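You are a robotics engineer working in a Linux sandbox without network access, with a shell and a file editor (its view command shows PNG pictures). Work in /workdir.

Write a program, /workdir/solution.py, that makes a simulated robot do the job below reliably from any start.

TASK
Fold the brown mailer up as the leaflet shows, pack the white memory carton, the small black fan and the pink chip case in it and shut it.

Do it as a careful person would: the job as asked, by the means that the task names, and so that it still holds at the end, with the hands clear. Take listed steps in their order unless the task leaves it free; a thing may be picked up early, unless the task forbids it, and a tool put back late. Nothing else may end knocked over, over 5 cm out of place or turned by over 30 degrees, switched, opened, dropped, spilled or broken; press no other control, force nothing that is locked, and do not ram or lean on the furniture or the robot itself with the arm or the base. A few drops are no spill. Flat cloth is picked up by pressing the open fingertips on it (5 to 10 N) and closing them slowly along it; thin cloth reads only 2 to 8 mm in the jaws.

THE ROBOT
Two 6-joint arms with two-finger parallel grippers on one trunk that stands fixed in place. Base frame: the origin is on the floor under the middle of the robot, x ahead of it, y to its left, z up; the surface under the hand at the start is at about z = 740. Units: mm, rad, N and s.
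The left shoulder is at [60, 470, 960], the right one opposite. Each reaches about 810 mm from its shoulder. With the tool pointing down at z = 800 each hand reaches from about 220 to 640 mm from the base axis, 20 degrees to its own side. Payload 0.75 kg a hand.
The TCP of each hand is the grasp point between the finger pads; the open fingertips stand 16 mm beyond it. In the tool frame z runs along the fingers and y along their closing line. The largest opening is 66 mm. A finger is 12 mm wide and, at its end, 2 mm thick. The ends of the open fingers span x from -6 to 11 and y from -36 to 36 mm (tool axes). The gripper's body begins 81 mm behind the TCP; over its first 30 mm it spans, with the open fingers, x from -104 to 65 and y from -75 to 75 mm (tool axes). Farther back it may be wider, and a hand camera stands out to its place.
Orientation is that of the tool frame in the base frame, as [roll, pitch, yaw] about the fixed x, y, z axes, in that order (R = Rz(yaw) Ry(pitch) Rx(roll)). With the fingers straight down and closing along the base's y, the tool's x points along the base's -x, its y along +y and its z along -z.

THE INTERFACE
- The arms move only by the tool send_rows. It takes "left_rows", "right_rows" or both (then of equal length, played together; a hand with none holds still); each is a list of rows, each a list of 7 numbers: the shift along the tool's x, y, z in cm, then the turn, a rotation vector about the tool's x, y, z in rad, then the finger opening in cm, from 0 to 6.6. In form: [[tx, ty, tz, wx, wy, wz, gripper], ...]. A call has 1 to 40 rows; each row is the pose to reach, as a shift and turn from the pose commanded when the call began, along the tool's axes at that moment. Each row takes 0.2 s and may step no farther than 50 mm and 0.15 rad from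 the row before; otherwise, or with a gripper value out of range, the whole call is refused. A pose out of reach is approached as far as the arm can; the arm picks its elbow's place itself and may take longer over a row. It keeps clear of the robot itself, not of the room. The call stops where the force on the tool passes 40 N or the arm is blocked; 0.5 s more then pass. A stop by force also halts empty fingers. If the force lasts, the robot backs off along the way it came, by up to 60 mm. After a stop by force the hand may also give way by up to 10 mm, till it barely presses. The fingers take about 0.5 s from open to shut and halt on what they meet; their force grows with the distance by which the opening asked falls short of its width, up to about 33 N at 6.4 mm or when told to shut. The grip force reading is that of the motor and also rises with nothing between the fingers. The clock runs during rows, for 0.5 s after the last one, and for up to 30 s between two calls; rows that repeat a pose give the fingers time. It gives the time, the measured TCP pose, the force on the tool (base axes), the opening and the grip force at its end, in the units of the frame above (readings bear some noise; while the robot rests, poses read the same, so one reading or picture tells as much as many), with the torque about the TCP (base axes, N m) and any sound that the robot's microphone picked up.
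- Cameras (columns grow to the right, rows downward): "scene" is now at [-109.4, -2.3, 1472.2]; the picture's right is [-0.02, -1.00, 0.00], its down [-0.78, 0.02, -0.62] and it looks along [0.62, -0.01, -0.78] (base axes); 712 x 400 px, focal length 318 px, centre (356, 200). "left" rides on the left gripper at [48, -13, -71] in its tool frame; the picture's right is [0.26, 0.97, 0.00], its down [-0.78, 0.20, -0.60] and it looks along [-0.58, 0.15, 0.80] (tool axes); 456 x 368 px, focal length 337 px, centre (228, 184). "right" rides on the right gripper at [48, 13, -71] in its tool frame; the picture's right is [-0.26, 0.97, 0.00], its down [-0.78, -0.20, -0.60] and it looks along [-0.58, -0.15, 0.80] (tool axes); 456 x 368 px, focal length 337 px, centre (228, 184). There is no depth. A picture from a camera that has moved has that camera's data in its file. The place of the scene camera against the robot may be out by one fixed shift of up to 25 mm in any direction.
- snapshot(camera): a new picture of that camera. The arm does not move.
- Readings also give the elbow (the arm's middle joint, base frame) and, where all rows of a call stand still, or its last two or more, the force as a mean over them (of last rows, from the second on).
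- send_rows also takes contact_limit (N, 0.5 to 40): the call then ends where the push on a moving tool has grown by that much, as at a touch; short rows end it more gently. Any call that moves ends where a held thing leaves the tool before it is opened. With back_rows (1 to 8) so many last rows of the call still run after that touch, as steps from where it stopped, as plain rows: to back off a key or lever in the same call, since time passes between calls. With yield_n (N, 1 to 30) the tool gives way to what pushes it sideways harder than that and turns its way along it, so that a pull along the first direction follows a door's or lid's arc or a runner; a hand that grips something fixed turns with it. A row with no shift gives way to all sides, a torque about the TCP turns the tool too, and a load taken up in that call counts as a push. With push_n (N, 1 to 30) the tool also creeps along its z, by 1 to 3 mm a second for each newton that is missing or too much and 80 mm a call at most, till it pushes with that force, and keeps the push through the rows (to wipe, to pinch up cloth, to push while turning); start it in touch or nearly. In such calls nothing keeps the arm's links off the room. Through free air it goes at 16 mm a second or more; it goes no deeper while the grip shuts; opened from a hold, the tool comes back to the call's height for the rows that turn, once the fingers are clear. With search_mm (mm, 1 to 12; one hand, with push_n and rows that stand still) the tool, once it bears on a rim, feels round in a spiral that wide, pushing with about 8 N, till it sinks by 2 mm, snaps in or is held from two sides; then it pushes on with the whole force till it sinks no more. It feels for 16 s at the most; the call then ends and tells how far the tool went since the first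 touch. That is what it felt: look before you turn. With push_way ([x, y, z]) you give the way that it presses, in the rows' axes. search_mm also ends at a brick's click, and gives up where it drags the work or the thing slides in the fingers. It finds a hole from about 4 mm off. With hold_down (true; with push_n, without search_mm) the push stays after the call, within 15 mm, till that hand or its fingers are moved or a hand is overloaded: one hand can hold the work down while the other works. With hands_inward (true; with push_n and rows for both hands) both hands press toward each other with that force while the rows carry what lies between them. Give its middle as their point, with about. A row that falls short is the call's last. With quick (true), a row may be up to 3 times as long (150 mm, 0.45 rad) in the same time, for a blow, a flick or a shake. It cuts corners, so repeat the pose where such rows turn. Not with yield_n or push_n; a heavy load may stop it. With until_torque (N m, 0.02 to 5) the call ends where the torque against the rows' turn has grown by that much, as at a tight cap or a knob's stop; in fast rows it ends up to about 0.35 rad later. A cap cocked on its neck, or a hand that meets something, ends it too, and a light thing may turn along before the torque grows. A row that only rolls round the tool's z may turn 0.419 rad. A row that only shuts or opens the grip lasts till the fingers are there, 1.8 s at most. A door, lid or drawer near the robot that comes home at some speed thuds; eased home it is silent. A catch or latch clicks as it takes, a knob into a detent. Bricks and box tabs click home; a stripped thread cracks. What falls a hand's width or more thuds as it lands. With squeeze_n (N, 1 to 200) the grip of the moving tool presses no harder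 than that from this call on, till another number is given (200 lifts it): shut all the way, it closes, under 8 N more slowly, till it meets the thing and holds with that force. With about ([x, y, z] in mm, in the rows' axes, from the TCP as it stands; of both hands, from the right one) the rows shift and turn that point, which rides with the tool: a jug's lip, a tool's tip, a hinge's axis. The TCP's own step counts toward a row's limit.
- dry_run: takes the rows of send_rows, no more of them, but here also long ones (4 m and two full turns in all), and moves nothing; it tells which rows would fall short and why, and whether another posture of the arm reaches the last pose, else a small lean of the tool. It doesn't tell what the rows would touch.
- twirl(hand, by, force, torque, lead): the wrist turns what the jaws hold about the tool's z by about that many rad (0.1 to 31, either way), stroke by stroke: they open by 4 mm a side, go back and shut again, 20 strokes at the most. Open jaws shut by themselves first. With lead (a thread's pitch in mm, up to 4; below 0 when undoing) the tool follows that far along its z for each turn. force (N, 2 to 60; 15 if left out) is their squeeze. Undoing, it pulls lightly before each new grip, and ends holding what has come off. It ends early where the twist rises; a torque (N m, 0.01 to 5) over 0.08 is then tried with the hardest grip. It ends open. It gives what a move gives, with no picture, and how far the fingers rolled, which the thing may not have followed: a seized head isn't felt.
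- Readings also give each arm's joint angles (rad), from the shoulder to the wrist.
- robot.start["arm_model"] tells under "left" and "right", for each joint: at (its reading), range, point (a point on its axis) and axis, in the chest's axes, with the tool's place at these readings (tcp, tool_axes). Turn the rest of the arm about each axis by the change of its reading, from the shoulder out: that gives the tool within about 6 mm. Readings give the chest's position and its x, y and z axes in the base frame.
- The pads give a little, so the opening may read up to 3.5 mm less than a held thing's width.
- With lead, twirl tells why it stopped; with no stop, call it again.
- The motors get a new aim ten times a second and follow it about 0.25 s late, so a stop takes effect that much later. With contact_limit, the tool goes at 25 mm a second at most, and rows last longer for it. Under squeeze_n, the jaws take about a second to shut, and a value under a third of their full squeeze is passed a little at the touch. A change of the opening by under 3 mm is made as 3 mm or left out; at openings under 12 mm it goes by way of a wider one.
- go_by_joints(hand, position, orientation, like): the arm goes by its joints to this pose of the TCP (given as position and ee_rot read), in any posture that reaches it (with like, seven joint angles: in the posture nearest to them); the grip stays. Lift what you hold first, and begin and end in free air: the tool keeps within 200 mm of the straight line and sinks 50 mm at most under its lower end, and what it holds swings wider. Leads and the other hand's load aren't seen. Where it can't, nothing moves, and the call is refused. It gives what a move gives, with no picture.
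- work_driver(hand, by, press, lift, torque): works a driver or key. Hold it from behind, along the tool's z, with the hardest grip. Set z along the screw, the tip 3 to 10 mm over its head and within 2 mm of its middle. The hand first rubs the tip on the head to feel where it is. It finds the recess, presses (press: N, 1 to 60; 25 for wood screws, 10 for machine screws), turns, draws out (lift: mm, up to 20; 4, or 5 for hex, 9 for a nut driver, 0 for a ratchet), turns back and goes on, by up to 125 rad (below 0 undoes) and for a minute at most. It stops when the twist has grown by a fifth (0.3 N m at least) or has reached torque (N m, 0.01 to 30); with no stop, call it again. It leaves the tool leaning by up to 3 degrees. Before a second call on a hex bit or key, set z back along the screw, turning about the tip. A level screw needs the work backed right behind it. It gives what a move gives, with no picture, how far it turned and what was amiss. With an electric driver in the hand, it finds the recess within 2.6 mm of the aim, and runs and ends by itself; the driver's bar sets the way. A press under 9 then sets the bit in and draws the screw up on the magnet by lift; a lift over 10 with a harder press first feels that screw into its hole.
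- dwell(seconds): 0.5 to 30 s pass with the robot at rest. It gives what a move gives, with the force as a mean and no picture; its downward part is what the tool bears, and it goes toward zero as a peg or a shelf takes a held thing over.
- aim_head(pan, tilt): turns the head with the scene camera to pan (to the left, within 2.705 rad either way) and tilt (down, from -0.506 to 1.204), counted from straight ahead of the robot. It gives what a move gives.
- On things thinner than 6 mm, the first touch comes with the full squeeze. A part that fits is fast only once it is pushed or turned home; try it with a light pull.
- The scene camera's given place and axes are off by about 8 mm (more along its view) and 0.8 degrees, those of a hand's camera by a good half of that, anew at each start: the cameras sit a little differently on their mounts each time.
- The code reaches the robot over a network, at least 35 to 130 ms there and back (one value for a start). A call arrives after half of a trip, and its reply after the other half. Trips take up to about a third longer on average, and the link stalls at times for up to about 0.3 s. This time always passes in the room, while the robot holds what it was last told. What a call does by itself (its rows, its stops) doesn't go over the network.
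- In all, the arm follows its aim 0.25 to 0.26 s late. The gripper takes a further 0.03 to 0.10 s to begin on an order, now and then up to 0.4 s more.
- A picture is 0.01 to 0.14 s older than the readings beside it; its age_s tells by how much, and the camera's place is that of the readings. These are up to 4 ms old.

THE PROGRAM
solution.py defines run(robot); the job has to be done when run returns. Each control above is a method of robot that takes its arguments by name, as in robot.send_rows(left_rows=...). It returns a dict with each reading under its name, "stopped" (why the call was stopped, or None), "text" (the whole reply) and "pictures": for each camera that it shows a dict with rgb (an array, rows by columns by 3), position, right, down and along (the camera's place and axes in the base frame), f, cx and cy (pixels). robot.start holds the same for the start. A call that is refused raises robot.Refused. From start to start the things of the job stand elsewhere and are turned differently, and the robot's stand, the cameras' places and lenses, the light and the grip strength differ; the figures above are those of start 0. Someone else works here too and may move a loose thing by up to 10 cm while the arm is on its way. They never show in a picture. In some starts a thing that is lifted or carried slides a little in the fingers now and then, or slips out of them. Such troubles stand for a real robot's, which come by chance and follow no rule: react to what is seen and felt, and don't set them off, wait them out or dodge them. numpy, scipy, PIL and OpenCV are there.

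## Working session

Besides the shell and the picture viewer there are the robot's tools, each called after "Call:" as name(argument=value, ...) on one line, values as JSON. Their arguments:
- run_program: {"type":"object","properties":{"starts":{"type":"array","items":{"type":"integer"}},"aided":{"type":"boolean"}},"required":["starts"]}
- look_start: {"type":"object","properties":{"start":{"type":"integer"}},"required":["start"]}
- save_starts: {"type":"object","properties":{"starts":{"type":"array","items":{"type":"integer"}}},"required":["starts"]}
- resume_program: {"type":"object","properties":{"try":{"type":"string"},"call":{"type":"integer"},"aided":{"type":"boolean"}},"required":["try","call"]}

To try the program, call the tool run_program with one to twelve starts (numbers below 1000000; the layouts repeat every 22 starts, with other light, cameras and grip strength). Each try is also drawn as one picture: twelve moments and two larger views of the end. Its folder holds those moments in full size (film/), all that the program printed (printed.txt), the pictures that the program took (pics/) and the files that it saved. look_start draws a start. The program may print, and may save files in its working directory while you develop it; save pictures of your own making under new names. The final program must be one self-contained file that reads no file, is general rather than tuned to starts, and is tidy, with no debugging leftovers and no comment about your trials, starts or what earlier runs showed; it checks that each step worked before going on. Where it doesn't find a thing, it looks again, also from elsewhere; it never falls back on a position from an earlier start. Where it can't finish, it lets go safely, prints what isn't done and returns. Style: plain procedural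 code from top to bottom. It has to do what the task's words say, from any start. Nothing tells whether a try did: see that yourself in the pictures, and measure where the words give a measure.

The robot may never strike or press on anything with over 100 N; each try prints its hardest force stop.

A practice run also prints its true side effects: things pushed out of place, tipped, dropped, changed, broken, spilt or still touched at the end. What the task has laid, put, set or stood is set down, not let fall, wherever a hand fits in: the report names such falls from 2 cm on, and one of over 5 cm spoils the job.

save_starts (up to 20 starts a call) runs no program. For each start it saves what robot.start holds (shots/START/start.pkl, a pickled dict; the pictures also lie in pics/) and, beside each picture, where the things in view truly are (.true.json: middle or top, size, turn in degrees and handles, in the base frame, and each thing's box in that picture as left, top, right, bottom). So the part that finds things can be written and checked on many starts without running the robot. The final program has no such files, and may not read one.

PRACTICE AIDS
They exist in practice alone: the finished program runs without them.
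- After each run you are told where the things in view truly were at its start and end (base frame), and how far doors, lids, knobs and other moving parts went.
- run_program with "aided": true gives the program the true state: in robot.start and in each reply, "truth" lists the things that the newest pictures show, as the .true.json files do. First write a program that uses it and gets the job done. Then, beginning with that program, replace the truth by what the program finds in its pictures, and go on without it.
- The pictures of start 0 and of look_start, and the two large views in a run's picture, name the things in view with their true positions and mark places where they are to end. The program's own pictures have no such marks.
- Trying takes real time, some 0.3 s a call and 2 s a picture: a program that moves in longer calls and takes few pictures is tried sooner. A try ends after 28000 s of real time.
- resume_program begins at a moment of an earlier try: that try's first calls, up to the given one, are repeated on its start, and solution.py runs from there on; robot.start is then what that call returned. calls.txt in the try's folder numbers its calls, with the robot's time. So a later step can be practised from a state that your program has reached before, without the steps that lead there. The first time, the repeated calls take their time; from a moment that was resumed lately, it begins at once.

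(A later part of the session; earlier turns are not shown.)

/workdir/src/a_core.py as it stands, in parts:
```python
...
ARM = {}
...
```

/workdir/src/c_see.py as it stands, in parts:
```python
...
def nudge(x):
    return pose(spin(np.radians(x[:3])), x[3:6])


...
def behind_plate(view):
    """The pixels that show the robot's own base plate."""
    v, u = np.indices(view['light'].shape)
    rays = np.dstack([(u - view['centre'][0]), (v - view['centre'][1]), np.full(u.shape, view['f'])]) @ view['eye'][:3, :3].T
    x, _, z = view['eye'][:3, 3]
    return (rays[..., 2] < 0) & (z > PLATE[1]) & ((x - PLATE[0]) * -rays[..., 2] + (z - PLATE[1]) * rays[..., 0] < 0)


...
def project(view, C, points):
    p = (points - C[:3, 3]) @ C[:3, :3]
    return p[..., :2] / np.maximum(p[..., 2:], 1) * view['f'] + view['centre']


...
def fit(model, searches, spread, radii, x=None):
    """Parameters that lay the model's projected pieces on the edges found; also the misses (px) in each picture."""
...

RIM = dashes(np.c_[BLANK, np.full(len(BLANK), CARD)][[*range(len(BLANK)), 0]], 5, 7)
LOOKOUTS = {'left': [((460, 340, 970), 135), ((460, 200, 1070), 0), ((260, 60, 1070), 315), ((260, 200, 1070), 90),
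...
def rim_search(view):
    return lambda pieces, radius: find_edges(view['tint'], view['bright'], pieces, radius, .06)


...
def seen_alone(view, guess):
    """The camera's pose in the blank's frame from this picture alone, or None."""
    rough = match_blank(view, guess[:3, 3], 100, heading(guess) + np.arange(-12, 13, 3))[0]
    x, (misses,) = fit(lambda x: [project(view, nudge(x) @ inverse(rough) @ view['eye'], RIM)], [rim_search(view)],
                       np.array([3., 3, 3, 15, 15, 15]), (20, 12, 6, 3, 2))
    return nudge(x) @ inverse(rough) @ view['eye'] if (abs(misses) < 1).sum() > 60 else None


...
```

```bash
cd /workdir && sed -i 's/\[\[\*range(len(BLANK)), 0\]\], 5, 7)/[[0, *range(len(BLANK))[::-1]]], 5, 7)/' src/c_see.py && python3 dev/cal.py 065_start3 065_start4 065_start9 065_start19
```

```text
065_start3 [408. 204.] 0.0 0.97181433 [407. 193.] 0.0 0.20124197006225586
['left'] 0.9874308109283447
[406.91 189.64] 0.10244289077736304 4.156811237335205
left [-1.69 -0.28  0.28  5.61 -0.5   2.26] [ 0.16 -0.26  0.08] [-2.31 -1.02 -2.68]
right [ 0.84  0.36 -0.19 -3.2   0.81 -0.21] [ 0.44 -0.   -0.01] [1.5  2.69 4.27]
scene  [0.6  0.38 0.02] [ 6.2  11.33 -1.83]
[(315, 0.24), (145, 0.27), (203, 0.24), (196, 0.26), (139, 0.26), (237, 0.26), (305, 0.25), (177, 0.25), (213, 0.25), (248, 0.25), (236, 0.25), (265, 0.26), (315, 0.23), (20, 0.29), (36, 0.22)]
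   scene [-0.24  0.01  0.31] [-0.04  0.06 -0.  ]   left [ 0.09 -0.41  0.08] [0.28 0.19 0.04]   left [-0.02  0.02  0.21] [-0.17  0.    0.  ]   left [-0.09 -0.27  0.16] [0.21 0.15 0.16]   left [0.36 0.27 1.03] [ 0.13 -0.02 -0.08]   left [ 0.15 -0.16 -0.32] [ 0.14  0.04 -0.08]   right [-0.   -0.45  0.18] [ 0.05 -0.02 -0.07]   right [-0.13  0.26 -0.37] [0.07 0.06 0.07]   right [ 0.01  0.98 -0.54] [-0.1  -0.06 -0.06]   right [ 0.59  0.18 -0.33] [-0.01  0.07  0.05]   right [-0.12  0.22 -0.55] [ 0.27  0.02 -0.02]   right [-0.2   0.56 -0.4 ] [ 0.36  0.03 -0.02]   scene [-0.31 -0.13  0.41] [-0.01  0.05  0.01]
065_start4 [416. 160.] 20.0 0.9766357 [405. 150.] 20.0 0.19682836532592773
[] 0.9414365291595459
[405.38 148.37] 20.053571639635553 4.29642915725708
left [ 0.33  0.33 -0.42 -0.2   0.01  4.49] [-0.36 -0.5  -0.27] [-2.39 -1.51 -2.28]
right [ 0.74  0.25 -0.44 -2.2  -0.1   1.73] [-0.   -0.06 -0.35] [-3.73  3.06  3.9 ]
scene  [ 0.4   0.36 -0.14] [ 3.5  12.91 -1.94]
[(314, 0.24), (115, 0.35), (118, 0.27), (212, 0.27), (125, 0.47), (116, 0.47), (219, 0.26), (265, 0.25), (165, 0.25), (171, 0.25), (199, 0.25), (254, 0.25), (279, 0.25), (314, 0.24), (36, 0.73), (36, 0.31)]
   scene [ 0.05 -0.11 -0.05] [0.04 0.02 0.03]   left [-0.12  0.22  0.26] [0.07 0.27 0.02]   left [-0.13 -0.79 -0.26] [ 0.27 -0.03 -0.21]   left [ 0.23  0.13 -0.65] [ 0.01 -0.41 -0.  ]   left [ 0.42 -0.65 -1.25] [-0.2  -0.38 -0.17]   left [-0.47 -0.68  0.53] [ 0.48 -0.52 -0.13]   left [ 0.25 -0.12  0.31] [ 0.11 -0.    0.19]   right [ 0.07 -0.12  0.01] [-0.02 -0.09 -0.06]   right [-0.25  0.23 -0.4 ] [-0.02 -0.13 -0.05]   right [ 0.04  0.26 -0.51] [-0.03 -0.24 -0.  ]   right [ 0.43 -0.24 -0.89] [ 0.03 -0.17  0.08]   right [-0.11 -0.25  0.14] [0.11 0.01 0.05]   right [ 0.18  0.23 -0.17] [ 0.11 -0.01 -0.03]   scene [-0.06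  0.02  0.09] [0.01 0.01 0.  ]
065_start9 [324. 292.] 5.0 0.8683149 [295. 278.] 3.0000000000000004 0.18929696083068848
[] 0.993006706237793
[300.42 275.9 ] 1.899487261920983 4.69854211807251
left [ 0.52 -0.02  0.25 -0.2  -2.21 -3.79] [ 0.02 -0.3   0.07] [-2.4  -0.17 -8.87]
right [-0.9  -0.24 -0.03  1.33  0.65 -2.35] [-0.11  0.12  0.05] [-3.43 -4.04  0.09]
scene  [-0.54  0.73  0.71] [ 5.29 10.49 -6.72]
[(248, 0.23), (74, 0.49), (192, 0.26), (237, 0.24), (169, 0.25), (142, 0.24), (124, 0.25), (298, 0.25), (277, 0.25), (167, 0.26), (255, 0.25), (304, 0.25), (312, 0.25), (249, 0.23), (36, 0.27), (36, 0.39)]
   scene [ 0.97  0.17 -1.37] [0.21 0.02 0.1 ]   left [-0.21 -0.16  0.13] [0.03 0.13 0.02]   left [ 0.37  0.38 -0.12] [-0.22  0.31  0.14]   left [ 0.16 -0.03 -0.06] [0.05 0.06 0.07]   left [ 0.12 -0.03  0.33] [-0.15  0.08 -0.02]   left [-0.06  0.41 -0.35] [-0.19  0.24  0.06]   left [-0.02 -0.04 -0.33] [ 0.18 -0.19 -0.01]   right [-0.03 -0.4  -0.41] [ 0.05 -0.08 -0.01]   right [-0.3   0.25 -0.04] [-0.09 -0.07 -0.05]   right [-0.24  0.36 -0.22] [-0.03 -0.17 -0.12]   right [-0.01  0.1   0.14] [-0.06 -0.05 -0.05]   right [-0.03 -0.28  0.12] [ 0.05 -0.01  0.02]   right [ 0.2  -0.19 -0.03] [-0.02  0.02  0.08]   scene [ 0.75  0.1  -0.87] [0.17 0.06 0.1 ]
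065_start19 [252.  44.] -10.0 0.67493534 [248.  62.] -12.0 0.19909262657165527
[] 1.004971981048584
[249.14  59.19] -12.001185798690669 4.8122718334198
left [-0.47  0.11 -0.15  2.54 -0.88 -0.76] [-0.27 -0.32 -0.18] [-1.56  0.01 -8.22]
right [-1.37 -0.51  0.55  2.06  0.57 -1.  ] [-0.02 -0.24 -0.07] [-2.88  1.51 -0.29]
scene  [ 0.53 -0.33  0.74] [ -5.97   9.68 -10.69]
[(204, 0.24), (175, 0.25), (163, 0.24), (149, 0.24), (162, 0.25), (181, 0.24), (191, 0.24), (144, 0.26), (125, 0.26), (175, 0.48), (126, 0.24), (125, 0.25), (203, 0.26), (204, 0.24), (20, 0.22), (36, 0.2)]
   scene [-0.32 -0.02  0.6 ] [-0.08  0.06 -0.04]   left [0.03 0.64 0.75] [-0.04  0.09  0.04]   left [0.28 0.17 0.26] [ 0.06  0.18 -0.06]   left [-0.18  0.24 -0.09] [ 0.02 -0.06 -0.09]   left [-0.14 -0.26  0.37] [ 0.23 -0.06 -0.  ]   left [ 0.02 -0.09  0.06] [0.06 0.18 0.02]   left [-0.66  0.43  1.47] [0.06 0.16 0.02]   right [-0.24  0.02  0.82] [-0.22  0.16 -0.17]   right [0.12 0.17 0.81] [-0.02  0.25 -0.03]   right [-0.03  0.85  1.53] [-0.25  0.4  -0.2 ]   right [ 0.15 -0.15  1.42] [0.16 0.43 0.07]   right [-0.31 -0.15 -0.4 ] [ 0.15 -0.09 -0.02]   right [-0.21  0.64 -0.88] [ 0.22 -0.14 -0.1 ]   scene [-0.   -0.1   0.08] [0.07 0.04 0.04]
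```

```bash
cd /workdir && cat > tmp/t.py <<'E'
exec(open('/workdir/dev/geo.py').read()); exec(open('/workdir/src/c_see.py').read())
import glob
np.set_printoptions(precision=2)
views,box,B,A=pickle.load(open('/workdir/runs/065_start3/views.pkl','rb')); ARM.update(A)
for v in views:
    for k in ('rgb','light','tint'): v[k]=v[k].astype(np.float32)
    v['bright']&=~behind_plate(v); v['alone']=seen_alone(v,B)
N=np.cross(RIM[:,1]-RIM[:,0],Z)*10
for v in views:
    if v['alone'] is None: continue
    near=((v['alone'][:3,3]-RIM[:,0])*N).sum(1)>0; o=v['camera']
    for dz in (0,1.3,2.6):
      for grow in (0,.3):
        R=RIM-near[:,None,None]*Z*dz+grow*N[:,None]
        x,(m,)=fit(lambda x:[project(v,nudge(x)@v['alone'],R)],[rim_search(v)],np.array([3.,3,3,15,15,15]),(3,2,2)); o+=' %.2f/%.2f'%(np.median(abs(m)),m.mean())
    print(o)
L=np.max([v['light'] for v in views if v['camera']=='left'],0)
v=views[3]; im=v['rgb'][...,::-1].astype(np.uint8)
cv2.imwrite('tmp/a.png',np.hstack([cv2.cvtColor(L.astype(np.uint8),cv2.COLOR_GRAY2BGR),im,views[1]['rgb'][...,::-1].astype(np.uint8)]))
E
python3 tmp/t.py
```

```text
scene 0.24/0.04 0.24/0.06 0.25/0.07 0.25/0.09 0.25/0.09 0.25/0.10
left 0.26/0.15 0.26/0.19 0.25/0.15 0.26/0.19 0.26/0.16 0.27/0.20
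left 0.24/0.03 0.24/0.07 0.23/0.07 0.24/0.11 0.23/0.11 0.24/0.16
left 0.25/0.08 0.26/0.14 0.25/0.14 0.26/0.20 0.26/0.21 0.26/0.27
left 0.22/0.09 0.24/0.14 0.22/0.09 0.25/0.14 0.22/0.09 0.22/0.13
left 0.25/0.07 0.25/0.12 0.25/0.12 0.25/0.16 0.25/0.16 0.25/0.20
right 0.24/0.02 0.24/0.05 0.23/0.05 0.24/0.09 0.25/0.11 0.24/0.14
right 0.25/0.07 0.25/0.12 0.25/0.10 0.25/0.14 0.25/0.13 0.25/0.15
right 0.24/0.05 0.25/0.09 0.24/0.10 0.25/0.14 0.24/0.14 0.25/0.17
right 0.23/0.04 0.24/0.07 0.22/0.09 0.24/0.12 0.23/0.13 0.24/0.16
right 0.25/0.02 0.25/0.05 0.24/0.05 0.25/0.10 0.25/0.09 0.25/0.14
right 0.25/0.04 0.24/0.08 0.24/0.06 0.24/0.11 0.24/0.08 0.24/0.14
scene 0.24/0.05 0.25/0.07 0.25/0.07 0.25/0.08 0.24/0.08 0.25/0.10
```

View /workdir/tmp/a.png

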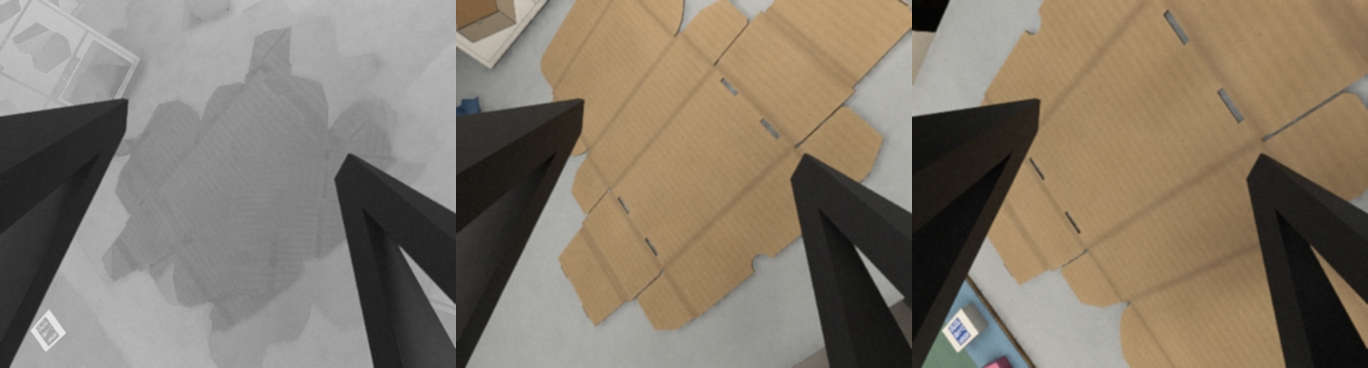

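```bash
cd /workdir && cat dev/e9.py; for r in 037 038 039 040; do W=170 ./o $r | head -24; done
```

```text
def main(robot):
    h='left'; sync()
    R=lean(-10,8,80); t=low_finger(R,66)-Z*5; v=55
    move(h,bx(R,[-135,v,50],t),grip=66,squeeze_n=200)
    def r(x): return np.interp(x,[0,60,100,150,190],[58,58,50,48,48])
    for a,dw in ((100,0),(100,15),(125,0),(140,0),(150,0),(150,10),(160,0)):
        sync(); a0=DBG['A']['front wall']
        if a0>45: t=low_finger(R,66)-Z*2
        place(h,bx(R,arc([-59,v],X,min(63,r(a0)+5),a0,1.3)-X*8,t),tolerance=2)
        path=[bx(R,arc([-59,v],X,r(x),x,1.3),t) for x in np.arange(a,a0,-5)[::-1]]
        move(h,path,step=15); st(h,a,t)
        if dw: take_readings(robot.dwell(seconds=dw)); st(h,'dwelt',t)
        move(h,[bx(R,arc([-59,v],X,r(x),x,1.3),t) for x in np.arange(a,.55*a-20,-10)]+[bx(R,arc([-59,v],X,r(a0),.55*a-20,1.3)-X*12,t)],step=20); st(h,'back',t)
        take_readings(robot.dwell(seconds=10)); st(h,'dwelt',t)
    snap()
/workdir/runs/037_start6
25 base [  0.4 230.8   0. ] [  0.8 224.2  -0.1] 51.4 
 10 [  0.8 223.8   6.8] 41.4 [2.2, 1.0, 0.7] 49.0 
 20 [  0.8 222.6  13.5] 37.4 [-0.0, 6.2, 6.3] 49.0 
 30 [  0.7 220.1  22.5] 37.4 [-0.0, 10.0, 10.4] 49.0 
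 40 [  0.9 217.6  28.5] 37.7 [-0.0, 12.6, 13.9] 49.0 
relaxed [  0.9 217.   42.4] [0.3, -0.1, 0.4] rest [0.3, -0.1, 0.4] [ 0. -0.  1.]
37 co [ -2.8 232.8  -0.2] [ -1.6 224.   -0.2] 50.7 
 10 [ -1.3 223.6   4.6] 37.7 [1.3, 0.8, 1.0] 49.0 
 20 [ -0.6 221.6  13.4] 37.7 [-0.0, 5.6, 6.4] 49.0 
 30 [  0.2 219.8  21.8] 38.1 [-0.1, 8.3, 11.2] 49.0 
 40 [  1.2 214.5  31.2] 37.7 [-0.1, 8.8, 20.8] 49.0 
 50 [ -2.1 198.3  40.6] 36.3 [10.3, 6.9, 20.0] 49.0 
 60 [ -3.4 191.1  45.5] 36.3 [13.6, 8.1, 20.8] 49.0 
relaxed [ -2.8 198.3  59.6] [17.5, 6.9, 19.3] rest [1.4, -0.0, 10.4] [ 1.  -0.2  1. ]
/workdir/runs/038_start6
13 closed l [219.5 113.2   2.6] g 33.7 8.5 F [4. 3. 3.] {l: 1.2} [-1.  0.  1.] 0 0
13 MARK closed
14 9 l [216.3 114.2  27.1] g 25.5 4.3 F [1. 7. 2.] {llwi: 3.8, l: 6, bwa: 5} [-1.  1.  1.] 0 0
15 15 l [212.4 114.7  40.9] g 25.5 4.1 F [0. 8. 3.] {llwi: 6, l: 10, bwa: 8} [-1.  1.  1.] 0 0
16 21 l [206.3 115.5  55.9] g 25.2 3.1 F [18. -7. -3.] {llwi: 8, l: 12, bwa: 11} [-1.  1.  1.] 0 0
17 27 l [198.9 115.9  70.4] g 25.2 3.0 F [18. -6. -1.] {llwi: 10, bwa: 14, l: 18} [-2.  1.  1.] 0 0
18 33 l [188.4 115.9  81.7] g 25.2 2.2 F [17. -7.  0.] {llwi: 11, bwa: 11, l: 31} [-2.  1.  1.] 0 0
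19 39 l [178.  115.9  89.8] g 24.8 1.7 F [15. -7. -1.] {llwi: 11, bwa: 10, l: 40} [-2.  1.  1.] 0 0
20 45 l [159.7 111.4  96.9] g 24.4 0.0 F [10. -8. -2.] {l: 11} [-2.  1.  1.] 0 0
20 MARK up
/workdir/runs/039_start6
21 down l [226.6 114.    3.1] g 50.3 0.1 F [-7.  4.  3.] {l: 11} [ 1. -0.  1.] 0 0
22 20 l [213.3 113.8  36.7] g 50.3 0.4 F [12. -7. -4.] {llwi: 2.3, l: 19, bwa: 0.9} [ 1. -0.  1.] 0 0
23 40 l [197.9 114.9  67.8] g 50.7 0.3 F [12. -8. -4.] {llwi: 4.2, l: 30, bwa: 6} [ 1. -0.  1.] 0 0
24 60 l [173.9 116.3  94.5] g 50.7 1.6 F [13. -8. -1.] {llwi: 8, l: 43, bwa: 12} [ 1. -0.  1.] 0 0
25 90 l [125.1 116.4 110.7] g 50.7 0.5 F [ 9. -7. -2.] {llwi: 9, bwa: 12, l: 74} [ 1. -0.  1.] 0 0
25 MARK up
27 over l [122.6  50.6 103.5] g 50.3 0.3 F [-5.  8. -1.] {tf: 2.2, llwi: 1.3, l: 70, bwa: 9} [ 1. -0.  1.] 0 0
28 pinched l [123.8  50.9 103.4] g 1.9 30.8 F [-6. 11.  1.] {tf: 1.2, llwi: 1.3, l: 81, bwa: 8} [ 1. -0.  1.] 0 0
28 MARK pinched
28 r 93.13994198365998
29 40 l [111.2  51.1 129.3] g 1.9 31.4 F [  8. -11.  -6.] {tf: 1.2, llwi: 1.3, l: 57, bwa: 33} [ 1. -0.  2.] 0 0
30 70 l [ 87.3  51.  148.6] g 1.9 31.0 F [ 10. -12.  -6.] {tf: 1.2, llwi: 1.3, l: 34, bwa: 59} [ 1. -0.  2.] 0 0
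31 90 l [ 67.7  51.1 154. ] g 2.6 30.7 F [  9. -12.  -3.] {llwi: 1.3, l: 24, bwa: 72} [ 1. -0.  2.] 0 0
32 110 l [ 50.   51.  155.8] g 3.0 31.0 F [  9. -12.   1.] {tf: -2.2, llwi: 1.3, l: 15, bwa: 84} [ 1. -0.  1.] 0 0
32 MARK 110
/workdir/runs/040_start6
31 pinched l [126.2  50.   98.3] g 2.2 30.7 F [-2.  3.  3.] {tf: 1.4, llwi: 1.3, l: 81, bwa: 6} [0. 0. 1.] 0 0
31 MARK pinched
32 40 l [122.3  49.8 128.5] g 2.2 31.1 F [-5. 11. -5.] {tf: 1.4, llwi: 1.3, l: 45, bwa: 36} [0. 0. 2.] 0 0
33 70 l [104.3  50.3 146.7] g 3.0 31.5 F [ 15. -12.  -2.] {tf: -2.5, llwi: 1.3, l: 12, bwa: 65} [0. 0. 1.] 0 0
34 90 l [ 82.2  50.3 151.8] g 3.0 30.9 F [ 14. -10.   2.] {tf: -2.2, llwi: 1.3, l: -14, bwa: 89} [0. 0. 1.] 0 0
35 100 l [ 70.5  50.1 150.8] g 3.0 30.8 F [13. -9.  2.] {tf: -1.8, llwi: 1.3, l: -25, bwa: 100} [0. 0. 1.] 0 0
36 110 l [ 59.3  50.3 148.7] g 3.0 30.7 F [11. -8.  3.] {tf: -1.7, llwi: 1.3, l: -33, bwa: 109} [0. 0. 1.] 0 0
37 120 l [ 49.1  50.  146.5] g 2.6 31.2 F [10. -7.  6.] {tf: -1.5, llwi: 1.3, l: -37, bwa: 116} [0. 0. 1.] 0 0
37 MARK 120
39 free l [ 46.6  48.5 147.3] g 1.9 31.4 F [ 7. -6.  4.] {tf: -1.5, llwi: 1.3, l: -37, bwa: 112} [-12.  -1.   1.] 0 0
40 130 l [ 40.8  48.6 144.7] g 1.9 31.0 F [ 5. -7. 11.] {tf: -1.5, llwi: 1.3, l: -42, bwa: 117} [-13.  -1.   1.] 0 0
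41 140 l [ 31.4  48.6 135.8] g 1.9 30.9 F [ 3. -4. 10.] {tf: -1.5, llwi: 1.3, l: -57, bwa: 131} [-13.  -1.   1.] 0 0
42 148 l [ 26.8  48.3 130.7] g 1.9 31.3 F [ 4. -5. 13.] {tf: -1.5, llwi: 1.3, l: -64, bwa: 137, lbe: -2.1} [-13.  -1.   1.] 0 0
42 MARK 148
43 dwelt l [ 25.6  48.5 130.3] g 1.9 31.3 F [ 1. -1. 10.] {tf: -1.5, llwi: 1.2, l: -64, bwa: 138, lbe: -5.0} [-13.  -1.   1.] 0 0
45 back l [ 84.2  48.1 148.5] g 1.9 31.3 F [-8.  9.  2.] {tf: -1.5, llwi: 1.2, l: -17, rbe: -0.9, bwa: 86, lbe: -0.9} [-13.  -1.   1.] 0 0
46 open l [ 85.9  49.7 145.8] g 65.9 0.0 F [-4.  5. -0.] {llwi: 1.2, l: -22, tf: -1.0, rbe: -0.9, bwa: 80, lbe: -0.9} [-12.  -1.   1.] 0 0
47 off l [121.4  47.5 242.8] g 65.9 0.1 F [-3.  3.  0.] {rbe: -0.9, llwi: 1.2, l: -23, bwa: 76} [-12.  -1.   1.] 0 0
47 MARK off
```

```bash
cd /workdir && for r in 046 052 053 054; do W=200 ./o $r | head -32; done
```

```text
/workdir/runs/046_start6
33 carried l [121.   48.6  96.9] g 1.9 31.0 F [-8.  2.  1.] {tf: 1.4, llwi: 1.3, l: 84, bwa: 4.5} [-5. -3.  1.] 1 0
39 pressed r [-78.9 -43.5   5.2] g 0.0 23.8 F [ -3. -14.  21.] {tf: 1.4, llwi: 1.3, l: 84, bwa: 4.4} [ 0. -0.  2.] 0 0
40 16 l [117.8  50.7 137.7] g 1.9 31.1 F [ 2.  1. -6.] {fwa: 12, tf: 1.4, llwi: 1.3, l: 70, rowa: 1.6, bwa: 7} [-1.  1. 14.] 0 12
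41 32 l [101.1  51.3 182.2] g 1.9 31.0 F [ 3. -0. -4.] {fwa: 27, tf: 1.4, llwi: 1.3, l: 53, rowa: 1.9, bwa: 8} [-7.  1. 29.] 1 27
42 48 l [ 72.8  51.9 220.4] g 2.2 31.0 F [14. -5.  1.] {fwa: 43, tf: 1.4, llwi: 1.2, l: 38, rowa: 2.2, bwa: 6} [-16.   1.  42.] 1 43
43 64 l [ 35.6  52.2 248.8] g 2.2 31.3 F [11. -5.  2.] {fwa: 58, tf: 1.4, llwi: 1.2, l: 24, rowa: 2.2, bwa: 3.8} [-30.   1.  52.] 1 59
43 MARK lifted
45 dwelt l [ 34.9  52.3 249.5] g 2.2 30.9 F [10. -3.  1.] {fwa: 59, tf: 1.4, llwi: 1.2, l: 24, rowa: 2.2, bwa: 3.0} [-31.   2.  53.] 1 60
47 free l [ 33.1  51.4 250.1] g 1.9 31.2 F [ 7. -3.  1.] {tf: 1.4, llwi: 1.2, rowa: -1.4, l: 32, fwa: 33, bwa: 0.7} [-57.  -1.  66.] 1 50
48 down l [120.7  50.1  91.5] g 1.9 30.8 F [ 3.  1. 12.] {tf: 1.3, llwi: 1.2, l: 88, fwa: 32} [-6.  0.  2.] 0 0
48 MARK down
55 pressed r [-19.7 -48.2   5.3] g 65.9 0.0 F [-2. -7. 21.] {tf: 1.3, llwi: 1.2, l: 88, fwa: 32} [0. 0. 1.] 0 0
56 104 l [ 64.2  50.8 149.5] g 3.0 30.6 F [17. -5.  1.] {tf: -2.3, llwi: 1.2, l: -31, fwa: 32, bwa: 106} [-1. -0.  1.] 1 0
57 120 l [ 54.   51.3 148.9] g 3.0 30.8 F [20. -5.  8.] {tf: -2.1, llwi: 1.2, l: -33, fwa: 32, bwa: 112, rlwi: -12} [-1.  1.  1.] 1 0
58 free l [ 48.8  49.8 147.3] g 1.9 31.1 F [ 7. -2.  5.] {tf: -1.5, llwi: 1.2, l: -36, rlwi: -1.4, bwa: 108} [-22.  -0.   2.] 1 0
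59 150 l [ 29.5  49.7 124.7] g 2.2 30.5 F [ 9. -3. 16.] {tf: -1.5, llwi: 1.2, l: -74, rlwi: -1.4, bwa: 139, lbe: -4.3, rbe: -4.3} [-22.  -0.   1.] 1 0
60 dwelt l [ 27.3  49.5 123.1] g 2.2 30.7 F [ 1.  1. 10.] {tf: -1.5, llwi: 1.2, l: -76, rlwi: -1.4, lbe: -11, bwa: 142, rbe: -11} [-22.  -0.   1.] 1 0
61 back l [ 67.   49.2 151.3] g 2.2 30.6 F [ 9. -5.  3.] {tf: -1.5, llwi: 1.2, l: -14, bwa: 88, rlwi: -1.4, lbe: -0.7, rbe: -0.7} [-20.  -1.   1.] 1 0
62 carried l [ 87.5  48.2 150.4] g 1.9 30.7 F [-16.   3.   1.] {tf: -1.5, llwi: 1.2, l: -0.8, bwa: 76, lbe: -0.7, rlwi: -1.4, rbe: -0.7} [-13.  -0.   2.] -1 0
62 MARK carried
63 open l [ 88.2  51.4 148.2] g 65.9 0.1 F [-15.   3.  -1.] {llwi: 1.2, tf: -0.7, l: -17, bwa: 79, lbe: -0.7, rlwi: -1.4, rbe: -0.7} [-13.  -0.   1.] 0 0
64 off l [-60.7 202.6 166.1] g 65.9 0.0 F [ 8.  0. -0.] {rbe: -0.7, rlwi: -1.4, llwi: 1.2, lbe: -0.7} [-13.   1.   1.] 0 0
64 MARK off
65  l [-47.7 202.  166.1] g 65.9 0.0 F [ 8.  0. -0.] {rbe: -0.7, rlwi: -1.4, llwi: 1.2, lbe: -0.7} [0. 0. 1.] 0 0
/workdir/runs/052_start6
59 145 l [  4.9  50.9 132.9] g 1.9 31.2 F [ 6. -3. 12.] {tf: -1.5, llwi: 1.2, l: -46, rlwi: -1.4, bwa: 139, lbe: -4.8, rbe: -4.8} [-3.  1.  1.] 0 0
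60 155 l [ -8.9  50.8 127.9] g 2.2 31.4 F [ 3.  2. 24.] {tf: -1.5, llwi: 1.2, l: -43, rlwi: -1.4, bwa: 144, lbe: -13, fwa: 31, rbe: -13} [-3.  1.  1.] 0 0
61 163 l [-15.8  50.7 122.9] g 1.9 30.9 F [-3.  5. 35.] {tf: -1.5, llwi: 1.2, l: -44, rlwi: -1.4, lbe: -23, bwa: 148, fwa: 31} [-3.  1.  1.] 0 0
61 MARK down
62 dwelt l [-19.5  50.5 118.2] g 2.2 31.1 F [-1.  3. 17.] {tf: -1.5, llwi: 1.2, l: -49, rlwi: -1.4, lbe: -44, bwa: 152, fwa: 31} [-3.  1.  1.] 0 0
63 dwelt l [-21.6  50.6 113.9] g 2.2 31.2 F [-1.  2. 14.] {tf: -1.5, llwi: 1.2, l: -53, rlwi: -1.4, lbe: -60, bwa: 157, fwa: 31} [-3.  1.  1.] 0 0
64 dwelt l [-22.7  50.5 111.8] g 2.2 30.5 F [-0.  2. 10.] {tf: -1.5, llwi: 1.2, l: -54, rlwi: -1.4, lbe: -67, fwa: 31, bwa: 159} [-3.  1.  1.] 0 0
65 dwelt l [-23.3  50.4 111.2] g 2.2 30.6 F [-1.  2. 10.] {tf: -1.4, llwi: 1.2, l: -55, rlwi: -1.4, lbe: -69, fwa: 31, bwa: 159} [-3.  1.  1.] 0 0
66 back l [ 55.1  49.1 151.3] g 1.9 31.5 F [1. 0. 1.] {tf: -1.4, llwi: 1.2, l: -26, rlwi: -1.4, lbe: -39, bwa: 104, rbe: -39} [-10.  -0.   1.] 0 0
67 carried l [ 63.3  48.9 149.3] g 1.9 30.9 F [-12.   3.   3.] {tf: -1.4, llwi: 1.2, l: 3.1, bwa: 78, lbe: -17, rlwi: -1.4} [-39.  -0.   7.] 0 5
67 MARK carried
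68 open l [ 65.4  52.1 147.4] g 65.9 0.0 F [-10.   4.  -1.] {llwi: 1.2, tf: -1.4, l: -8, lbe: -29, bwa: 79, rlwi: -1.4} [-40.  -0.   2.] 0 0
70 off l [-19.4 203.  167.2] g 65.9 0.1 F [ 6. -1. -2.] {llwi: 1.2, lbe: -30, rlwi: -1.4, fwa: 31} [-0.  0.  1.] 0 0
70 MARK off
/workdir/runs/053_start6
66 back l [ 41.8  49.9 143. ] g 1.9 30.8 F [-7.  3.  2.] {tf: -1.4, llwi: 1.2, l: -46, rlwi: -1.4, lbe: -39, bwa: 121} [-10.   1.   2.] 0 0
67 lifted l [ 34.2  51.2 167.4] g 1.9 30.8 F [ 9. -4. -1.] {tf: -1.4, llwi: 1.2, l: -13, rlwi: -1.4, lbe: -39, bwa: 97} [-11.   1.   9.] 0 7
67 MARK lifted
68 carried l [ 32.8  51.3 168.8] g 1.9 30.9 F [-9.  6. -1.] {tf: -1.4, llwi: 1.2, l: -12, bwa: 95, lbe: -39, rlwi: -1.4} [-14.   3.   9.] 0 7
69 lowered l [ 35.3  51.1 153.9] g 1.9 31.1 F [ 2.  1. 11.] {tf: -1.4, llwi: 1.2, l: -10, bwa: 100, lbe: -39, rlwi: -1.4} [-15.   2.   2.] 0 0
70 open l [ 34.4  51.  151.1] g 65.5 0.1 F [-0. -0.  3.] {llwi: 1.2, tf: -1.4, l: -10, bwa: 95, lbe: -39, rlwi: -1.4} [-15.   2.   1.] 0 0
70 MARK open
71 open l [ 49.5  49.1 150.5] g 65.5 0.0 F [-1.  0.  2.] {llwi: 1.2, tf: -1.4, l: -10, bwa: 95, lbe: -39, rlwi: -1.4} [0. 0. 1.] 0 0
72 pushed back l [109.9  51.4 150.8] g 65.5 0.1 F [-9.  5. -1.] {tf: -1.4, llwi: 1.2, l: -10, lbe: -39, bwa: 89, rlwi: -1.4} [0. 0. 1.] 0 0
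73 free l [ 61.1  51.4 148.6] g 65.5 0.2 F [10. -6. -1.] {llwi: 1.2, l: -10, tf: -1.4, bwa: 89, lbe: -39, rlwi: -1.4} [0. 0. 1.] 0 0
74 pushed on l [  1.8  51.6 149.8] g 65.5 0.2 F [ 9. -4. -1.] {llwi: 1.2, tf: -0.9, l: -9, bwa: 103, lbe: -39, rlwi: -1.3, fwa: 31} [-7. -0.  1.] 2 0
75 free l [ 50.2  51.2 151.3] g 65.5 0.2 F [-7.  3. -1.] {llwi: 1.2, tf: -0.9, l: -9, bwa: 96, lbe: -39, rlwi: -1.3} [-7. -0.  1.] 2 0
/workdir/runs/054_start6
68 STOP None ['left hand out of reach, approached as far as the arm can: row 9 (row 9: the arm is stretched; short by 3.0 mm and 0.0 rad)']
68 carried l [ 91.6  46.5 156.1] g 1.9 31.2 F [-8.  2. -0.] {tf: -1.4, llwi: 1.2, l: -16, lbe: -39, bwa: 79, rlwi: -1.4, lowa: 0.9, rbe: -39} [  4. -12.  13.] 1 7 left hand out of reach, approached as
69 lowered l [ 95.8  48.1 147.1] g 1.9 30.7 F [12. -5.  4.] {tf: -1.4, llwi: 1.2, l: -14, lbe: -39, bwa: 81, rlwi: -1.4, lowa: 0.7, rbe: -39} [-8. -6.  2.] 3 0
70 open l [ 96.5  49.  144.3] g 65.9 0.2 F [ 5. -3.  0.] {llwi: 1.2, tf: -1.4, l: -14, lbe: -39, bwa: 81, rlwi: -1.4, lowa: 0.7} [-8. -6.  2.] 3 0
71 off l [-42.8 211.2 164.7] g 65.9 0.0 F [ 8. -2. -2.] {llwi: 1.2, lowa: 0.7, lbe: -39, fwa: 31, rlwi: -1.4} [0. 0. 2.] 0 0
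71 MARK off
75 in l [-99.6  54.8  18.7] g 43.7 0.0 F [ 0. -0. -6.] {fwa: 31, lowa: 0.7, bwa: 81, lbe: -39, llwi: 1.2} [0. 0. 2.] 0 0
76 shut l [-96.2  51.3  26.3] g 6.7 30.9 F [-1.  3.  5.] {fwa: 35, bwa: 82, lbe: -39, llwi: 1.2} [0. 0. 1.] 1 0
77 up l [-97.9  52.   45.1] g 2.6 31.3 F [ 4. -5. -6.] {fwa: 51, bwa: 84, lbe: -39, llwi: 1.2, l: -14} [-13.   0.   5.] 1 3
78 105 l [-45.4  51.4  47.9] g 2.6 31.6 F [-6.  4.  2.] {fwa: 99, lowa: 1.1, bwa: 84, lbe: -39, l: -14, llwi: 1.2} [ 5. -2.  3.] 0 1
80 turned l [-56.3  49.8  48.5] g 2.2 31.3 F [-2. -4. 11.] {fwa: 87, lowa: 1.7, bwa: 85, lbe: -39, llwi: 1.1, l: -14} [ 3. -1.  4.] 0 1
81 carried l [-58.9  54.4  47.2] g 2.6 30.9 F [-9. -3. 15.] {fwa: 88, bwa: 84, lbe: -39, llwi: 1.1, l: -14} [3. 8. 1.] 5 0
81 MARK held
88 at r [ 119.6 -105.3   34.2] g 0.0 23.9 F [ 6. -8. 19.] {rbe: -38, fwa: 88, rlwi: -0.9, bwa: 90, l: -24, lbe: -39} [1. 3. 1.] 1 0
89 50 r [  40.  -138.3    9.2] g 0.0 23.8 F [  2. -13.   5.] {rbe: 29, rwato: 0.7, fwa: 90, rlwi: -0.9, bwa: 96, lbe: -39} [-2.  2.  2.] -1 0
90 100 r [  11.8 -106.7    5.3] g 0.0 23.5 F [-0. -9.  5.] {rbe: 80, rwato: 0.7, fwa: 89, rlwi: -0.9, bwa: 92, lbe: -39} [-3.  1.  1.] -2 0
91 135 r [ 14.5 -81.9   4.8] g 0.0 23.5 F [ -2. -12.   4.] {rbe: 110, fwa: 89, rwato: 0.7, bwa: 92, rlwi: -0.9, lbe: -39} [-2.  2.  1.] -1 0
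92 150 r [ 19.3 -73.    4.8] g 0.0 23.1 F [ -4. -12.   5.] {rbe: 124, fwa: 89, rwato: 0.7, bwa: 91, rlwi: -0.9, l: -16} [-2.  2.  1.] -1 0
93 156 r [ 22.  -69.4   5.1] g 0.0 23.7 F [ -4. -12.   4.] {rbe: 132, fwa: 89, bwa: 91, rwato: 0.7, rlwi: -0.9, l: -16} [-2.  2.  1.] -1 0
94 dwelt r [ 23.3 -68.4   4.9] g 0.0 23.7 F [-3. -6.  4.] {rbe: 134, fwa: 89, bwa: 91, rwato: 0.7, rlwi: -0.9, l: -16} [-2.  2.  1.] -2 0
95 back r [  30.9 -148.5    8.3] g 0.0 23.7 F [-0.  9. -7.] {rwato: 0.7, rbe: 79, fwa: 89, rlwi: -0.9, bwa: 87, lbe: -38} [-1.  1.  1.] -2 0
95 MARK back
96 STOP stopped in row 5 (right hand): the force on the tool passed its limit at 40 N (the readings are from after the stop); the commanded pose is now the measured one []
96 behind r [  73.3 -121.8    3.6] g 0.0 23.6 F [ 3.  8. -3.] {rbe: 79, fwa: 87, rwato: 0.7, rlwi: -4.0, bwa: 80, lbe: -36} [1. 1. 2.] -2 0 stopped in row 5 (right hand): the force on the tool passed 
97 pushed r [ 52.5 -90.8   6.1] g 0.0 23.3 F [  1. -17.  12.] {rbe: 86, fwa: 89, rwato: 0.7, rlwi: -52, bwa: 92, llwi: 1.1} [3. 9. 1.] 1 0
98 left it r [  10.5 -205.4   82.2] g 0.0 23.6 F [ 3.  6. -6.] {fwa: 86, rbe: 79, rlwi: -24, bwa: 86, lbe: -34} [3. 3. 2.] -1 0
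98 MARK restored
98 GIVEUP a place is out of reach of the right hand
```

```bash
cd /workdir && for r in 036 037; do echo "## $r"; awk '/^def main/,/^import base64/' runs/${r}_start6/solution.py | cut -c1-220; done; head -13 runs/038_start6/calls.txt | tr '\n' ';'; W=170 ./o 036 | head -12; W=170 ./o 035 | head -8
python3 - <<'E'
import json,glob,numpy as np
for s in range(20):
    T={}
    for f in glob.glob(f'/workdir/shots/{s}/pics/*.true.json'):
        for t in json.load(open(f))['things']: T[t['name']]=t
    it=[np.array(T[n]['centre']) for n in ('white memory carton','small black fan','pink chip case') if n in T]
    o=[(round(min(np.linalg.norm((np.array(t['centre'])-p)[:2]) for p in it)),n,t['centre'],t.get('size')) for n,t in T.items() if not n.startswith(('brown','white mem','small bl','pink ch','order')) and 'centre' in t]
    print(s,sorted(o)[:1])
E
```

```text
## 036
def main(robot):
    h='left'; up(h,80,grip=66)
    move(h,bx(lean(-90,4,0),[0,200,60]))
    trial('base',top=40); trial('co',k=1.3)

import base64
## 037
def main(robot):
    h='left'; up(h,80,grip=66)
    move(h,bx(lean(-90,4,0),[0,200,60]))
    trial('base',top=40); trial('co',k=1.3)

import base64
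1 4.8 s send_rows;2 10.0 s send_rows;3 10.7 s send_rows;4 11.5 s send_rows;5 12.2 s send_rows;6 13.0 s send_rows;7 14.3 s send_rows;8 16.9 s send_rows;9 17.7 s send_rows;10 18.4 s send_rows;11 19.2 s send_rows;12 20.3 s send_rows;13 26.3 s send_rows;/workdir/runs/036_start6
21 base [ -0.9 229.4   0.6] [ -0.4 224.1  -0.2] 51.1 
 10 [ -0.4 223.9   5.2] 41.1 [1.9, 0.7, 0.5] rest [0.3, 1.0, 0.8] [ 0. -0.  1.]
30 co [  0.4 231.4  -0.1] [  0.2 224.1  -0.2] 48.1 
 10 [ -0.1 223.8   4.3] 37.7 [2.0, -0.2, 0.1] rest [0.3, 1.1, 0.8] [ 0. -0.  1.]
/workdir/runs/035_start6
21 base [  0.5 229.5   0.5] [  0.7 223.4   0.1] 41.4 [  0.4 223.6   5.5] [1.9, 0.7, 0.6] [-0.0, 6.3, 6.7] [  0.4 222.3  14.2] rest [0.0, 0.4, 0.5]
31 seat [  0.  230.4   0.2] [  0.2 224.2  -0.3] [  0.2 224.4  -0.3] [  0.2 224.2  -0.3] 45.9 [  0.2 223.5   5.6] [1.6, 1.5, 1.3] [-0.0, 7.2, 7.5] [  0.1 222.   14.9] rest
37 STOP stopped in row 4 (left hand): the force on the tool passed its limit at 46 N (the readings are from after the stop); the commanded pose is now the measured one []
42 t12 seat [ -1.  233.2   0.2] [ -1.2 233.1  -0. ] [ -1.2 233.3  -0.1] [ -2.  224.9   1.3] 30.0 [  0.1 221.3   6.5] [1.7, 0.8, 0.7] [4.4, 2.8, 2.5] [-0.0, 0.4, 0.6] [  0
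54 roll [ -0.5 231.2  -0.2] [ -0.3 230.9  -0.3] 51.1 [ -0.9 219.4   7.4] [2.2, 1.1, 0.8] [  2.2 213.2   9.4] [2.5, 1.5, 1.2] [  3.4 206.4   7.1] [1.0, 1.9, 1.7] [0.3, 1.1
69 corner [  0.1 230.3   1.4] [  0.2 229.6   1.5] [  0.6 229.8   1.4] [  0.4 229.6   1.3] 52.2 [ -0.4 221.5   7.9] [1.8, 1.3, 1.1] [4.1, 3.6, 3.2] [6.2, 5.9, 5.4] [9.1, 8
79 t25 [ -1.  231.2   0.6] [ -1.5 218.6   4.2] [ -1.5 218.8   3.3] [ -1.4 218.8   3.3] 28.9 [  0.1 212.6  10.5] [0.0, -0.0, 0.0] [0.0, -0.0, 0.0] [  0.1 211.3  20.5] rest
0 []
1 []
2 []
3 []
4 []
5 []
6 []
7 []
8 []
9 []
10 []
11 [(231, 'red thumb nut', [578.0, -542.0, 850.0], [22.0, 22.0, 14.0])]
12 []
13 []
14 []
15 [(352, 'red thumb nut', [528.0, -592.0, 850.0], [22.0, 22.0, 14.0])]
16 []
17 []
18 []
19 []
```

```bash
cd /workdir && for f in $(grep -l "^12 20.3 s" runs/0[0-3]*/calls.txt); do d=$(dirname $f); echo $d $(wc -l < $f); done | head -4; d=$(dirname $(grep -l "^12 20.3 s" runs/0[0-3]*/calls.txt | head -1)); awk '/^def main/,/^import base64/' $d/solution.py | cut -c1-220 | head -12; head -5 $d/out.txt | cut -c1-160; awk '/^def trial/,/^def main/' runs/037_start6/solution.py | cut -c1-200; grep -h -o "red thumb nut middle \[[^]]*\]" -r runs/065* 2>/dev/null | head -2
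```

```text
runs/027_start6 19
runs/028_start6 19
runs/029_start6 19
runs/030_start6 19
def main(robot):
    offs(); sync(); h='left'
    move('left',bx(lean(199,4,109),[190,110,200]))
    press('right',lean(55,30,55),[-28,-30,2.6],20,66)
    R=lean(199,4,109); t=low_finger(R); n=turn(Z,199)[:,0]
    press(h,R,np.array([221.2,112,0])-1.5*n,1,66,t,high=60); ready(h,Z)
    set_grip(h,0,squeeze_n=4,rest=2); st(h,'closed',t); mark('closed')
    p=btip(h,t)
    move(h,[bx(R,p+Z*z+n*(z*.3+z*z/320),t) for z in (4,8,12,16,20)],push=bv(n*2)); w=ARM[h]['width']; t=low_finger(R,w); st(h,'raised',t)
    ARM[h]['grip']=min(66,w); 
    for ths in ((10,15,20,25),(30,35,40),(45,50,55)):
        move(h,[bx(lean(199,4*(1-th/55),109-19*th/55),lidpt(th,.6*th,99-th*.1,112)-Z*3,t) for th in ths],step=12,squeeze_n=200); st(h,ths[-1],t)
7 pressed r [-30.2 -33.8   5.5] g 65.9 0.1 F [-5. -6. 29.] {} [ 0. -0.  1.] 0 0
12 pressed l [222.5 113.8   0.1] g 65.9 0.0 F [-7.  8.  4.] {} [ 0. -0.  1.] 0 0
14 closed l [224.1 113.8   3.5] g 0.0 23.9 F [ 4. -4. -3.] {} [ 0. -0.  1.] 0 0
14 MARK closed
15 raised l [182.5  98.4  25. ] g 0.0 24.3 F [ 8. -7. -5.] {} [ 0. -0.  1.] 0 0
def trial(tag,tilt=3,sq=8,k=0,F=1,top=60):
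    h='left'; sync(); n=-Y; Rf=lambda a: lean(-90,a,0)
    R=Rf(tilt); t=low_finger(R); e=np.array([0,229.2+1.5,0])
    place(h,[bx(R,e+Z*30,t),bx(R,e+Z*8,t)],grip=66,squeeze_n=200); move(h,bx(R,e,t),step=6,push=-Z*F); p=btip(h,t); L=[p]
    lf=lambda: btip(h,low_finger(R,ARM[h]['width']))
    set_grip(h,36,squeeze_n=sq,rest=3); L+=[lf(),ARM[h]['width']]
    t=low_finger(R,36); p=p*[1,1,0]+15*n; r=p[1]-164.7
    P=lambda a,d=0: bx(Rf(tilt+min(45,k*a)),[0,164.7+(r-d)*np.cos(np.radians(a)),(r-d)*np.sin(np.radians(a))],t)
    for a in range(10,top+1,10):
        move(h,[P(a-5),P(a)],step=4 if k==0 else 8); R=Rf(tilt+min(45,k*a)); L+=['\n',a,lf(),ARM[h]["width"],ang(),DBG["m"]["centre"][1]]
        if sum(ang())<a/4 and a>10: break
    else:
        move(h,P(a,-16),step=4); L+=['\nrelaxed',lf(),ang()]
    move(h,P(a,-45),step=8); L+=['rest',ang(),apply(inverse(NOW['box']),DBG['m']['centre'])]
    say(tag,*L); up(h,20)
def main(robot):
```

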